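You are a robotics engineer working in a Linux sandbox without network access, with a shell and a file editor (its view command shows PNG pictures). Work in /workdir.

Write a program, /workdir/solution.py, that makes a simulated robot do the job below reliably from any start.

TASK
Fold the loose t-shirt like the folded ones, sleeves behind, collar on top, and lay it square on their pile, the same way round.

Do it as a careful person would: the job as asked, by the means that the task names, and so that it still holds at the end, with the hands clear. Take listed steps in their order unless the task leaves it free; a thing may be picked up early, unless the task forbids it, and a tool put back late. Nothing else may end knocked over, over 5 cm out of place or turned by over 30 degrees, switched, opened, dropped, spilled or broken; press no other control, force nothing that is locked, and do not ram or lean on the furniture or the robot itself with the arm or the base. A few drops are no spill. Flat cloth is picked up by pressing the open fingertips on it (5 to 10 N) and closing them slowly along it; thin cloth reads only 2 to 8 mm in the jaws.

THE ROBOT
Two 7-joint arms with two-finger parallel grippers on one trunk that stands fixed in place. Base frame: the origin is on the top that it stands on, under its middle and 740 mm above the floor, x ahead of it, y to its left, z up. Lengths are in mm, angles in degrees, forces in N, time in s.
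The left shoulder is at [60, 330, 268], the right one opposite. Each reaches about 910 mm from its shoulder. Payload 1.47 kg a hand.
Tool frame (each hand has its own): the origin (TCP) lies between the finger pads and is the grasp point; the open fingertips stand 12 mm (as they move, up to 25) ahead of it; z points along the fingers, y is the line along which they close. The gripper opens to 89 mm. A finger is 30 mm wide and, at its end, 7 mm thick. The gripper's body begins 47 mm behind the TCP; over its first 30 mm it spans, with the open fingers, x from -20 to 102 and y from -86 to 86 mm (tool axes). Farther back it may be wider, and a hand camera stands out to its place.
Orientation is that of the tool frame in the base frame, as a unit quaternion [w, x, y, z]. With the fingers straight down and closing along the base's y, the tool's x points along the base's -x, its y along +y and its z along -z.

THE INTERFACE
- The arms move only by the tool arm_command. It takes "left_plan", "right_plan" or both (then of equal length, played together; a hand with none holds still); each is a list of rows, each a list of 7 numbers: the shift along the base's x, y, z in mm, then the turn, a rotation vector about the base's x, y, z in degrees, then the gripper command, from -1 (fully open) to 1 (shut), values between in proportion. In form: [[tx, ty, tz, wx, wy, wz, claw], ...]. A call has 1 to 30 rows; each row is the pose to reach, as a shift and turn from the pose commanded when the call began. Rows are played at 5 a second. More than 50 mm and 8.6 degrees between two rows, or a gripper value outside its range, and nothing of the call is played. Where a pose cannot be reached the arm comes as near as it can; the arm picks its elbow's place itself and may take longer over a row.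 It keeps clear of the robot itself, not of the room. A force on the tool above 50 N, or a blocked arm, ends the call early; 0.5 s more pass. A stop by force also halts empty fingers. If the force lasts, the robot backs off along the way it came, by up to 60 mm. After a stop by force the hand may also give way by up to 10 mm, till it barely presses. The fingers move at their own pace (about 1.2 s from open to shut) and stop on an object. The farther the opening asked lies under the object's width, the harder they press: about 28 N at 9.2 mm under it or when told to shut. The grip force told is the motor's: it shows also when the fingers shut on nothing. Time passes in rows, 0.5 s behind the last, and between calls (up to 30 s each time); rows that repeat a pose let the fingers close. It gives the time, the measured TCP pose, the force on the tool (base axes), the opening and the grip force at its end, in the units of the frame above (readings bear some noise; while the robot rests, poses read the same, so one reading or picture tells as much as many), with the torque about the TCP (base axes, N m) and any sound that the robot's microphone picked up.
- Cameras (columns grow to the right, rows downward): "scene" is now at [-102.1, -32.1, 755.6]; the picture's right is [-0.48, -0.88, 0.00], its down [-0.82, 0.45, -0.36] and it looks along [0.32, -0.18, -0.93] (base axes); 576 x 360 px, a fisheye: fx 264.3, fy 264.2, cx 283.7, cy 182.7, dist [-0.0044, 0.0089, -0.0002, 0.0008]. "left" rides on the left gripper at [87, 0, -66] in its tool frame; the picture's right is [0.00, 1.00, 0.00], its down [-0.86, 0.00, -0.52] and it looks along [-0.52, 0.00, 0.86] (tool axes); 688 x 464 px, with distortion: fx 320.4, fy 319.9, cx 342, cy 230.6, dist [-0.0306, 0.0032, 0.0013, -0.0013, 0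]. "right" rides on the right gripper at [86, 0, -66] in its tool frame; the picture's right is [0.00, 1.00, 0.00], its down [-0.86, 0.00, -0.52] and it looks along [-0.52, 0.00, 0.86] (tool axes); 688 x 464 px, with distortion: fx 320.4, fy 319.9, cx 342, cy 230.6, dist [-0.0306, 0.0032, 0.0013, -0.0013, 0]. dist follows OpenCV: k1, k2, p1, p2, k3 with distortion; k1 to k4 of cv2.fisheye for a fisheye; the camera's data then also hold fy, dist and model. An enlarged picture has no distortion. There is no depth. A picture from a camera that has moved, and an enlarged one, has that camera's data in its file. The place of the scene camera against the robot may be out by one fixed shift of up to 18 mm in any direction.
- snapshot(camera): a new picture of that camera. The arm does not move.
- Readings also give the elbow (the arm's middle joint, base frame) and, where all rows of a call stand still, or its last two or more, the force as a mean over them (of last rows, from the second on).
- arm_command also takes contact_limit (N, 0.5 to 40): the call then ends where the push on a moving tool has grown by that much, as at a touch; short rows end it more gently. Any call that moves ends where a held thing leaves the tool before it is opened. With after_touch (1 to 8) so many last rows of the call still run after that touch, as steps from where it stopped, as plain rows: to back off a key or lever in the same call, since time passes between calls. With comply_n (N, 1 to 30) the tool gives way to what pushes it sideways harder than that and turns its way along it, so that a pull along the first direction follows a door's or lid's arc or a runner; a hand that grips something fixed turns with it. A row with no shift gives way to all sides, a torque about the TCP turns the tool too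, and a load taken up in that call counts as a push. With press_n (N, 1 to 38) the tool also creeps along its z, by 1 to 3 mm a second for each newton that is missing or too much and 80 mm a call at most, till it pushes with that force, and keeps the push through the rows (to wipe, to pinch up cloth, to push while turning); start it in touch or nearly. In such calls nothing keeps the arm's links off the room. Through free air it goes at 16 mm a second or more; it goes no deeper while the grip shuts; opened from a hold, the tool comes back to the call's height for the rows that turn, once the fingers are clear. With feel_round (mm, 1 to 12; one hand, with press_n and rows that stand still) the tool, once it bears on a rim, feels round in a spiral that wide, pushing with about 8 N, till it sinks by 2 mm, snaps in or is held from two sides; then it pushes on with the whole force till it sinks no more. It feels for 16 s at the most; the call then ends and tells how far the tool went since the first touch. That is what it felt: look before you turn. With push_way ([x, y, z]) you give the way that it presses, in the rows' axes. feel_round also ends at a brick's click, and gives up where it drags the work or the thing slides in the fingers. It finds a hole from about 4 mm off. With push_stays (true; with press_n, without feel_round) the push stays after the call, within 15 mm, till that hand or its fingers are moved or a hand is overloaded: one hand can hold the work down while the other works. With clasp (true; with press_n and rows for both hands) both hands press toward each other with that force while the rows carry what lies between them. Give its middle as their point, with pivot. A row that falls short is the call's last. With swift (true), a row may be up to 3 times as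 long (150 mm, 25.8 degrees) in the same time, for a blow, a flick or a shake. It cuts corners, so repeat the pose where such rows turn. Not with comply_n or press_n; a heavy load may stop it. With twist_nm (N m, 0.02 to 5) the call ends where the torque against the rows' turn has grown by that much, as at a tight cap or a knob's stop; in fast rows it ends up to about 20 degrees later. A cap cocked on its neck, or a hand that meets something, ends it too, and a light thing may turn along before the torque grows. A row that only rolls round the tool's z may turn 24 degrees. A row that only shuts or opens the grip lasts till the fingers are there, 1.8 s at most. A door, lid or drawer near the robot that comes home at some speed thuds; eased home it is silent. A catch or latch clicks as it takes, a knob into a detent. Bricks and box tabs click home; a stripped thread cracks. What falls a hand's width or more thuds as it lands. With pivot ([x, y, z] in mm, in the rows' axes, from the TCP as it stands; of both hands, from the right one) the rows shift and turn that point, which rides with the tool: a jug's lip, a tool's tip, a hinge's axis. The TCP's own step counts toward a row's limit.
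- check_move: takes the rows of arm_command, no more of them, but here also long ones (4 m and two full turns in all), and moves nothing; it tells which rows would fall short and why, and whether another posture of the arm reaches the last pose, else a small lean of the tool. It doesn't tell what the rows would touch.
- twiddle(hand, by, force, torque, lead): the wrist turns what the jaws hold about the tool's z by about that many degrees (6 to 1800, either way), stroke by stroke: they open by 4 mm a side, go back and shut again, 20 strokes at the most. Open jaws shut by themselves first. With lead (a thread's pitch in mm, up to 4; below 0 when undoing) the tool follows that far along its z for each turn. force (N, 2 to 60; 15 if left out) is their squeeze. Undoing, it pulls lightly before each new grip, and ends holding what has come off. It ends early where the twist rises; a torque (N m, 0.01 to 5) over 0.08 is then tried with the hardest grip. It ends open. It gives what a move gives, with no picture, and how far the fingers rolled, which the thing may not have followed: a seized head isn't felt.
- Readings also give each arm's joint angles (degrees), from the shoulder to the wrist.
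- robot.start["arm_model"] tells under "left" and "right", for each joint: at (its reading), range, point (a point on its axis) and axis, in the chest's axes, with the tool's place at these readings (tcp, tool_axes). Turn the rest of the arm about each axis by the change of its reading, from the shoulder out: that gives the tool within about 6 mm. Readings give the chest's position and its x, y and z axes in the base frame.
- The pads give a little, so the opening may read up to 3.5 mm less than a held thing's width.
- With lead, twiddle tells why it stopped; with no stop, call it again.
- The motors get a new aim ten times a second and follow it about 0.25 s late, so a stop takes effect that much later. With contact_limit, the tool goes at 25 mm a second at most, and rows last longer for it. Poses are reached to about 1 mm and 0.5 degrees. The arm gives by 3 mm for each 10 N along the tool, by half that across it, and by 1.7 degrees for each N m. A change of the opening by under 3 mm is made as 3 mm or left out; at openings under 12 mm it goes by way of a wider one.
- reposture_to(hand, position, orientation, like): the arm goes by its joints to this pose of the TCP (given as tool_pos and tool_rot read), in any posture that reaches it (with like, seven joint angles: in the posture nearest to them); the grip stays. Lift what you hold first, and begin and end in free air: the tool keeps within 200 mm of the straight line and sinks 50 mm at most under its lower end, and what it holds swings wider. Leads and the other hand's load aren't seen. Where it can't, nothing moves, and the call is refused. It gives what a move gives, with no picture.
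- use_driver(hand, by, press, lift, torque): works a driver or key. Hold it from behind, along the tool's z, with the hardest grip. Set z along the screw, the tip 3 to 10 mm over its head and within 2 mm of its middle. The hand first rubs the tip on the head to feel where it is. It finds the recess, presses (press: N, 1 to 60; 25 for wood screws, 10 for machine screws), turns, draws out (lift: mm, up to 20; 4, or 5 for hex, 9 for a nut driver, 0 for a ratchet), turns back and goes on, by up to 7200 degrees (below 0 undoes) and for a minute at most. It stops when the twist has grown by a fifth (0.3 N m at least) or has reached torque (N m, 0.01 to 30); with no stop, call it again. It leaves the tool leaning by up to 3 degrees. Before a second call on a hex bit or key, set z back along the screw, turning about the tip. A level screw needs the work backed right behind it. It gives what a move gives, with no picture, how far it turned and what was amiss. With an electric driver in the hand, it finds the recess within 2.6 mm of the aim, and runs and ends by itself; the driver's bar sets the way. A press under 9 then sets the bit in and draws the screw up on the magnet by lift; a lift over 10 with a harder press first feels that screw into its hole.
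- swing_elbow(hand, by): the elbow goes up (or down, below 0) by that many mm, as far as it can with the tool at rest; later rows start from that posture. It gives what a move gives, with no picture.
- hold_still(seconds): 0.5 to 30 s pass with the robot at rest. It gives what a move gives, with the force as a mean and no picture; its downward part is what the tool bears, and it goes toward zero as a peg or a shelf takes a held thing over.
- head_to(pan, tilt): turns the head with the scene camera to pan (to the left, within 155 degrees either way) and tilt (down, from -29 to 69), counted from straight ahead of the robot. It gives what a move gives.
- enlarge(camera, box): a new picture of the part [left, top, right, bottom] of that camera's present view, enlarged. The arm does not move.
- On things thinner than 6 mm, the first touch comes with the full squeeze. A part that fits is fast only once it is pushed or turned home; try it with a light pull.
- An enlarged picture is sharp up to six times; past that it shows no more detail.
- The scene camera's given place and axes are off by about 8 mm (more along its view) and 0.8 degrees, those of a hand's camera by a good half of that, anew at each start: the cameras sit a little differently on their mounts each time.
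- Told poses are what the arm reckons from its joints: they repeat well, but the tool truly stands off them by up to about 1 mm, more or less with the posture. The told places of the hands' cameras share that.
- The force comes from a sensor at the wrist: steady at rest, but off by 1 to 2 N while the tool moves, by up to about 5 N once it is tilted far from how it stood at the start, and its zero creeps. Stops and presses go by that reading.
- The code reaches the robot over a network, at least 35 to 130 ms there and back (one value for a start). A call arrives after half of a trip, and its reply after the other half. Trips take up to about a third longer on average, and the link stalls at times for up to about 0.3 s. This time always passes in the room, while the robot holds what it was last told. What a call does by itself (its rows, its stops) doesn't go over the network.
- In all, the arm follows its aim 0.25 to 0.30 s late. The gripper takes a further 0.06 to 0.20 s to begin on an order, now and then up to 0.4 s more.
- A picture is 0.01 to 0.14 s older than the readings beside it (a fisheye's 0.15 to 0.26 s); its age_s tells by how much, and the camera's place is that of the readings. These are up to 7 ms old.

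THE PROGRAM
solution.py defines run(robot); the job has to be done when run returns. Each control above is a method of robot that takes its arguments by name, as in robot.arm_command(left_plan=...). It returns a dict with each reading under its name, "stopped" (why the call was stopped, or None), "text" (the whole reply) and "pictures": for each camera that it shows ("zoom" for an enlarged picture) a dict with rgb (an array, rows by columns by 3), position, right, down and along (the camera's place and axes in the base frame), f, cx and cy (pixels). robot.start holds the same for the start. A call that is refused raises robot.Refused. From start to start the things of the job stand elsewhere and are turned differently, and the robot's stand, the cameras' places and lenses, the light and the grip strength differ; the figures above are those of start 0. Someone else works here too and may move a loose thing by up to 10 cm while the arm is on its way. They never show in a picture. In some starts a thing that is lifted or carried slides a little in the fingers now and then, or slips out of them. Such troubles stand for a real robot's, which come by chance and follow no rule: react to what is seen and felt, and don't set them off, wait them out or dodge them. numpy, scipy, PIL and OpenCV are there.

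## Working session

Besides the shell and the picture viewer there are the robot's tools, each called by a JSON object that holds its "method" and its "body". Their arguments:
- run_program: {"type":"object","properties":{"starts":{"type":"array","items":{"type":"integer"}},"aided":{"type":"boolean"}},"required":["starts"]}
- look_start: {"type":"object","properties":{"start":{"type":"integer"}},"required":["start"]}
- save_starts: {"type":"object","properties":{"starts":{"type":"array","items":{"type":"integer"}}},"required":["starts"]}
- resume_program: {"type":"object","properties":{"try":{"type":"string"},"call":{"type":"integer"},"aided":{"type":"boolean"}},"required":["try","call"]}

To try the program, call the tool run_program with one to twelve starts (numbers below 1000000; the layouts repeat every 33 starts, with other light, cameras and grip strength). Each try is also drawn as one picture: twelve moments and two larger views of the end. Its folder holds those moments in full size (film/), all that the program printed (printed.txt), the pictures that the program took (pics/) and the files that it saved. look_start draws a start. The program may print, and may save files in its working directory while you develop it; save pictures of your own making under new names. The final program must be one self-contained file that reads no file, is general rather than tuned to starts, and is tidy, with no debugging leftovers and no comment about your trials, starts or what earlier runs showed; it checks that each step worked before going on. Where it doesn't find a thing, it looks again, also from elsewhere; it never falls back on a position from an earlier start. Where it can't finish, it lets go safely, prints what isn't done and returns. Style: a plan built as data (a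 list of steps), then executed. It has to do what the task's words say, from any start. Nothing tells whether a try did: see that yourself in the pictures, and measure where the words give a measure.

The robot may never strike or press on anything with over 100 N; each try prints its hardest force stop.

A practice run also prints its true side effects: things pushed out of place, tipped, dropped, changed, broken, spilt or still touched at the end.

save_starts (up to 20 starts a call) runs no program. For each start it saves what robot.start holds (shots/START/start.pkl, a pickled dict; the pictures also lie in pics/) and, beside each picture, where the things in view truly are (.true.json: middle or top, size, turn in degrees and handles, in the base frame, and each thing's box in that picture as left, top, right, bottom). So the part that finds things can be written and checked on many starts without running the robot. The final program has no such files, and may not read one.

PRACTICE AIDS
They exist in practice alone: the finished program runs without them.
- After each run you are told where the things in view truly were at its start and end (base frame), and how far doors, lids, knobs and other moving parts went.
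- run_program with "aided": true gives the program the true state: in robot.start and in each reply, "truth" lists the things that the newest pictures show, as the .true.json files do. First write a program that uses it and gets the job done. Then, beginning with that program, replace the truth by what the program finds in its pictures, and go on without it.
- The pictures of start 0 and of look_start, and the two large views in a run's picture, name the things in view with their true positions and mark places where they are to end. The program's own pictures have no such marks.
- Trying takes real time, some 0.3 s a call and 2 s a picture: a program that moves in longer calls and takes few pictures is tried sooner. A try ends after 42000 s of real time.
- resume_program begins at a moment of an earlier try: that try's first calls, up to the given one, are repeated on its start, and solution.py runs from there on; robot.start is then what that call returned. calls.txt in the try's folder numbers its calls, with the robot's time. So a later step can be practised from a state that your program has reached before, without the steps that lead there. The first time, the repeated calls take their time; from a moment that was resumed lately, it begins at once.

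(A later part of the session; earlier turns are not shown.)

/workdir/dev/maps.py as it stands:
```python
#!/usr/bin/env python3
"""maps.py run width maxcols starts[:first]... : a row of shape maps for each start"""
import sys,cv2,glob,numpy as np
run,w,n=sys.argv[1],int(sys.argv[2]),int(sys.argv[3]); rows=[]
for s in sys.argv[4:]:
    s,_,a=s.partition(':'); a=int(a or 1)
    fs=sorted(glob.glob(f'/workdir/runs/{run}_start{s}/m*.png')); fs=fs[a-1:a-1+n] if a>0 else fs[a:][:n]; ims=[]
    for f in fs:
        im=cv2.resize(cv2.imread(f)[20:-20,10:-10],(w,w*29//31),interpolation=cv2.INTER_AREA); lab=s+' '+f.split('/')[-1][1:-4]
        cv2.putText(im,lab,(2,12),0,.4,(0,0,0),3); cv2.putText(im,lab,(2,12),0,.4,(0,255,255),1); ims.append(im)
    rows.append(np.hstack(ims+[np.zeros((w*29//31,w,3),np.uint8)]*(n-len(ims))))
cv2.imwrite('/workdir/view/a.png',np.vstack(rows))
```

View /workdir/view/a.png

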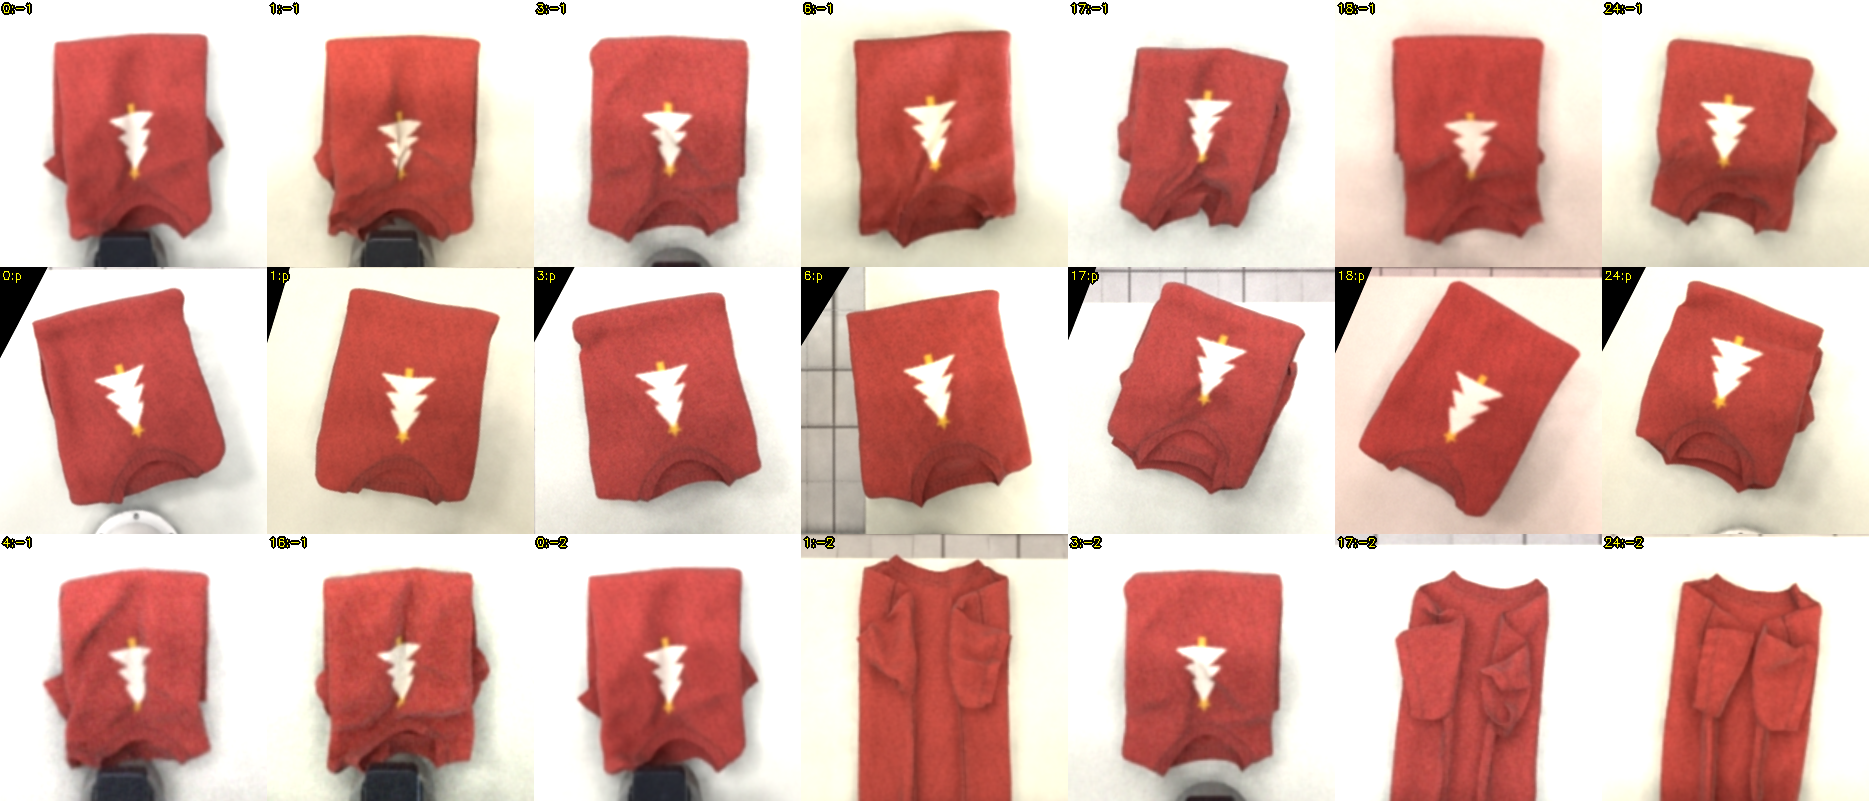

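```bash
cd /workdir/dev; python3 maps.py 017 230 8 5 5:9 10 22 17:3 24:9; for s in 0 1 3 4 6 16 17 18 24; do echo "== $s"; awk '/^STEP fold the shoulders/{f=1} /^STEP lay/{f=0} f' ../runs/017_start$s/log.txt | grep -E "plan fold_half|arm_" | tail -5 | sed -E 's/ q\[[^]]*\]//g' | cut -c1-170 | grep -E "plan|g[0-9]\.[0-9] " ; done; grep -B6 -m1 "blocked" ../runs/017_start6/log.txt | cut -c1-250;  grep -B4 -m1 "steps farther" ../runs/017_start6/log.txt | cut -c1-250
```

```text
== 0
  #88 arm_ r123 t200.5 l[444,75,29] F[-2.0,-0.8,8.0] g6.4 r[450,-83,28] F[-1.5,0.8,7.5] g4.0 
== 1
  #88 arm_ r107 t197.1 l[470,68,28] F[-0.5,-0.2,7.0] g6.8 r[468,-90,29] F[-1.6,0.6,6.5] g5.9 
== 3
  #98 arm_ r48 t220.7 l[476,75,30] F[-0.7,-0.5,6.5] g4.8 r[470,-82,29] F[0.8,0.6,6.0] g4.1 
== 4
  #87 arm_ r108 t195.2 l[465,79,29] F[0.5,-1.1,5.4] g4.4 r[470,-78,29] F[-1.8,-0.1,7.5] g6.8 
== 6
  #330 arm_ r34 t752.8 l[472,73,29] F[-2.7,-0.7,9.2] g4.7 r[479,-84,29] F[0.0,0.9,7.0] g4.0 
== 16
  #86 arm_ r106 t198.4 l[468,76,29] F[-0.8,-0.5,7.2] g5.6 r[471,-80,29] F[-0.6,0.1,7.9] g7.6 
== 17
  #129 arm_ r97 t276.4 l[443,30,29] F[-0.7,-0.1,7.0] g4.8 r[425,-126,26] F[-0.7,-1.0,6.7] g3.6 
== 18
  #98 arm_ r49 t225.1 l[460,68,28] F[-0.4,-0.3,7.4] g6.1 r[460,-90,28] F[0.7,0.8,6.7] g5.2 
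== 24
  #191 arm_ r98 t431.2 l[430,12,28] F[-2.0,1.0,7.4] g6.8 r[412,-144,28] F[1.2,0.1,7.9] g3.6 
  #95 repo r4 t217.6 l[467,50,156] F[-0.6,-0.2,0.8] g88.3 q[31,8,2,120,4,50,120] 
  #96 repo r3 t221.9 r[465,-110,156] F[0.6,-0.1,-0.3] g31.6 q[-54,25,86,125,-26,54,123] 
  #97 arm_ r1 t223.2 l[467,50,156] F[-0.5,0.0,0.7] g49.6 q[31,8,2,120,4,50,120] r[465,-110,156] F[0.6,0.1,-0.4] g49.6 q[-54,25,86,125,-26,54,123] 
  #98 arm_ r9 t224.8 l[467,50,28] F[-0.1,0.0,2.8] g49.6 q[31,22,2,125,5,30,119] r[465,-110,27] F[0.2,0.0,1.0] g49.6 q[-32,35,58,129,-43,39,132] 
  #99 arm_ r11 t225.6 l[467,50,27] F[-0.3,0.4,4.2] g49.6 q[31,22,2,125,5,30,119] r[465,-110,26] F[0.1,-0.3,3.2] g49.9 q[-32,35,58,129,-43,39,132] 
  #100 arm_ r102 t231.2 l[467,49,29] F[-2.5,0.6,8.3] g5.9 q[31,22,3,125,5,31,118] r[466,-109,28] F[-0.3,-0.7,6.6] g7.1 q[-32,35,58,129,-43,39,132] 
  #101 arm_ r151 t239.9 l[153,56,154] F[-0.7,0.2,0.6] g19.5 q[52,-37,19,162,17,50,147] r[152,-109,153] F[0.4,0.1,-0.4] g20.5 q[41,-53,25,168,27,61,120] STOP stopped in row 30 (right hand): the arm was blocked (upper arm on something outside); the com
  #136 arm_ r9 t318.7 l[451,194,26] F[-0.9,0.1,1.2] g45.3 q[120,-56,-101,135,-70,59,-24] r[448,-229,26] F[0.3,0.1,-0.1] g45.0 q[114,-55,-100,137,-71,59,-27] 
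  #137 arm_ r11 t319.6 l[451,194,25] F[-1.3,0.5,3.4] g45.6 q[121,-56,-101,135,-71,59,-24] r[448,-229,24] F[0.1,0.1,1.0] g45.0 q[114,-55,-100,137,-71,59,-27] 
  #138 arm_ r10 t320.4 r[448,-229,24] F[-0.2,-0.2,2.5] g45.0 q[114,-55,-100,137,-71,59,-27] 
  #139 arm_ r98 t326.0 l[453,194,27] F[0.7,-0.2,5.4] g6.8 q[121,-56,-101,134,-70,59,-24] r[448,-228,25] F[-0.5,0.2,6.6] g6.5 q[114,-55,-100,137,-71,59,-27] 
  #140 arm_command REFUSED row 1 steps farther than a row can; nothing moved
```

View /workdir/view/a.png

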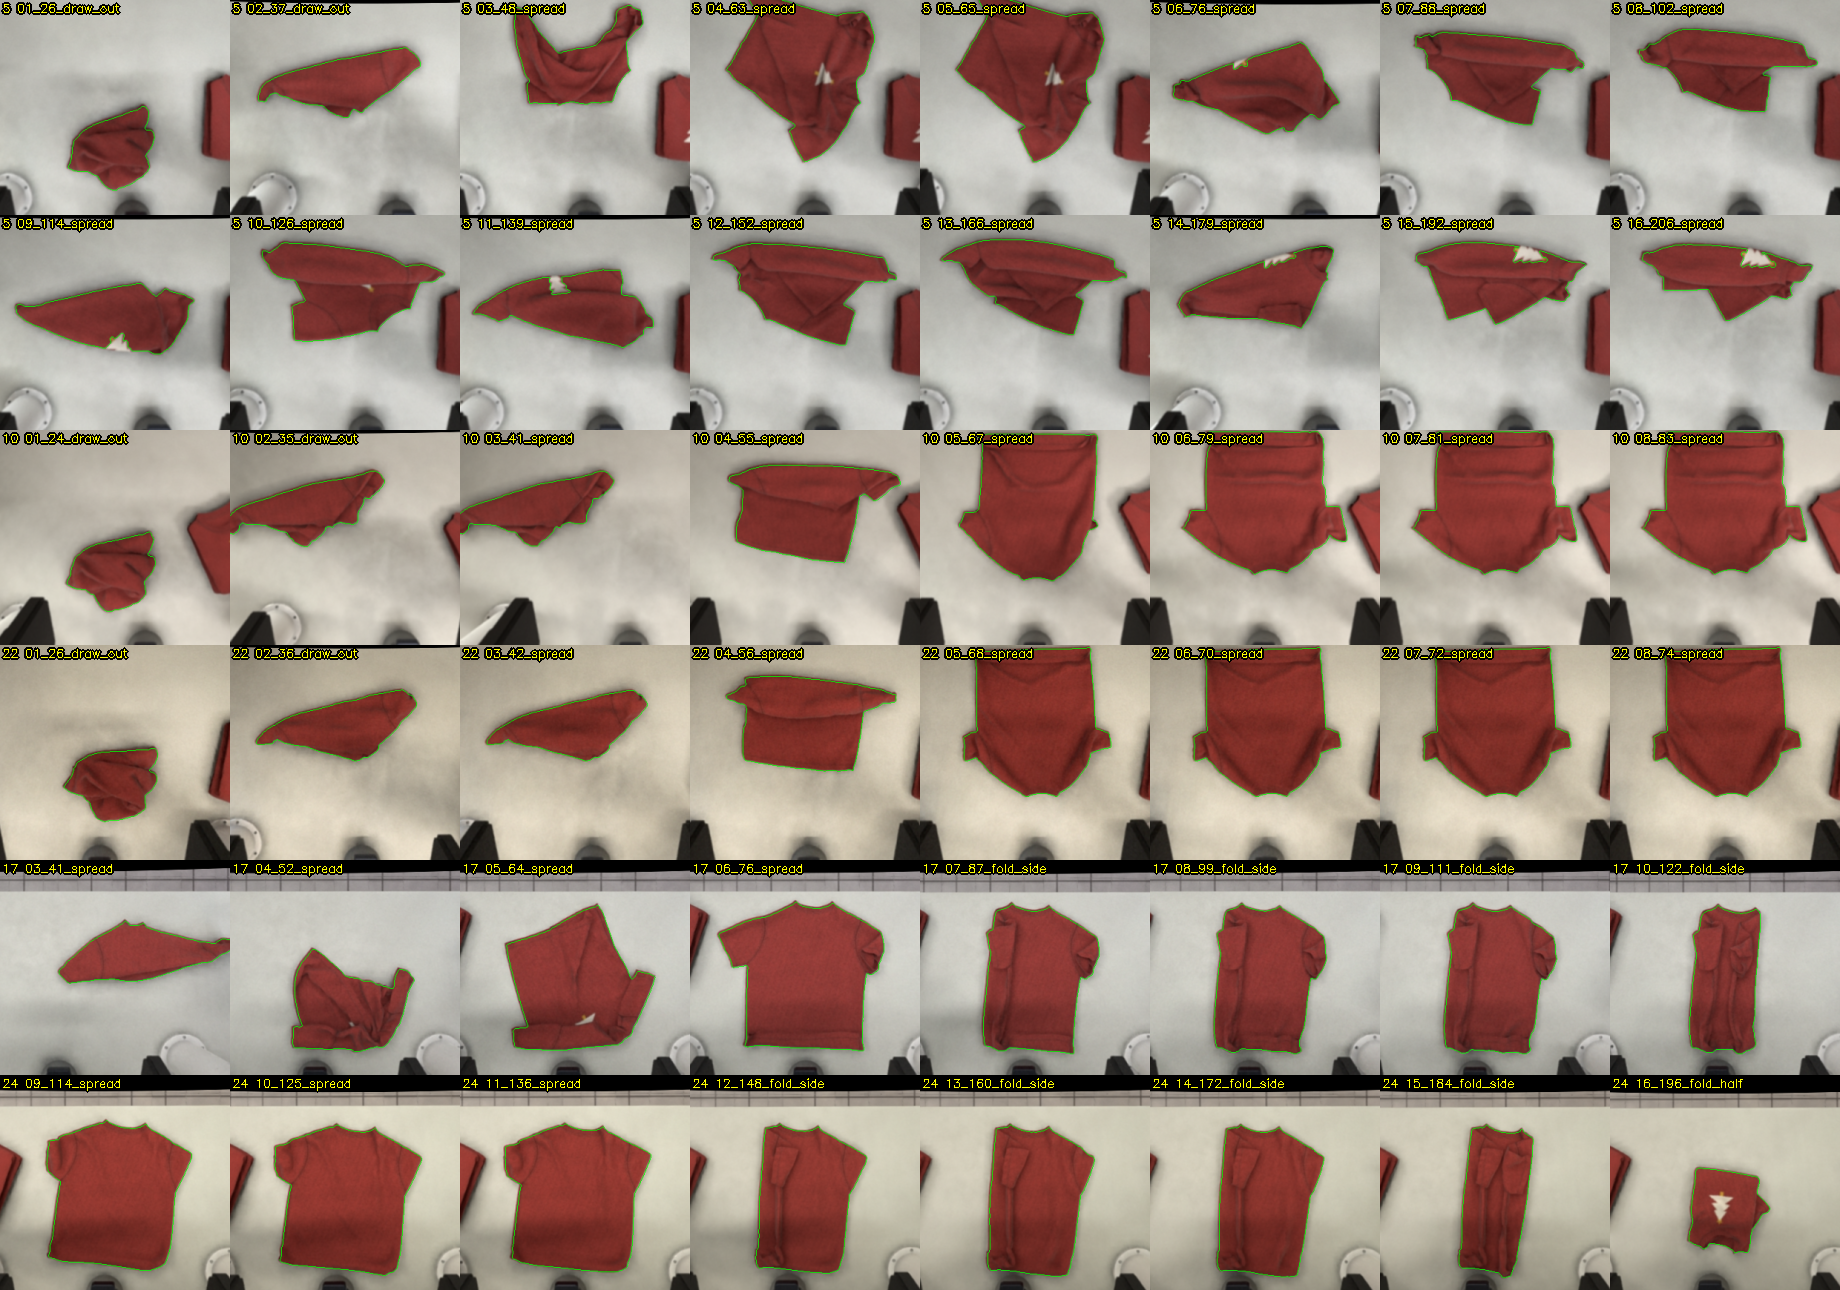

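```bash
cd /workdir/dev; python3 maps.py 016 230 8 5 21 22 7; grep -n "def laying_flat" -A22 ../runs/016_start5/solution.py | sed -n 5,23p; cat ../runs/017_start22/calls.txt | sed -n 50,70p | cut -c1-100; ls ../runs/017_start22/film
```

```text
751-    if walled:
752-        way = [(end - 55, 435, 25), (end - 65, 395, 25), (355, 365, 10), (130, 125, -10)]
753-    else:
754-        way = [(end + 50, 395, 15), (end + 50, 175, 0), (end - 60, 55, 0)]
755-    options = {}
756-    for hand, side in SIDE.items():
757-        options[hand] = []
758-        for flip, tilt in product((90, -90), (0, 15, -15)):
759-            corner = corners[hand]
760-            path = pinch_path(corner.at(0, 18), corner.heading + flip, tilt * corner.across,
761-                              cost=abs(tilt) / 5)
762-            path.to(site.at(side * 138, 260), 425, turn, (0, 0))
763-            for along, z, lean in way:
764-                path.to(site.at(side * 139, along), z, lean=lean * site.along)
765-            path.to(site.at(side * 140, 24), 15, lean=-22 * site.along, pace=40)
766-            options[hand].append(path.release(10 * site.along))
767-    return options
768-
769-
50 105.7 s arm_command
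51 113.0 s arm_command
52 113.8 s arm_command
53 115.8 s reposture_to
54 117.6 s reposture_to
55 119.2 s arm_command
56 119.3 s snapshot
57 122.7 s reposture_to
58 125.0 s reposture_to
59 126.6 s arm_command
60 128.2 s arm_command
61 129.0 s arm_command
62 134.6 s arm_command
63 141.2 s arm_command
64 144.8 s arm_command
65 147.2 s reposture_to
66 150.1 s reposture_to
67 151.7 s arm_command
68 151.7 s snapshot
69 153.8 s arm_command
70 153.9 s snapshot
00_0s.png
01_16s.png
02_31s.png
03_51s.png
04_69s.png
05_81s.png
06_99s.png
07_113s.png
08_127s.png
09_145s.png
10_162s.png
11_173s.png
```

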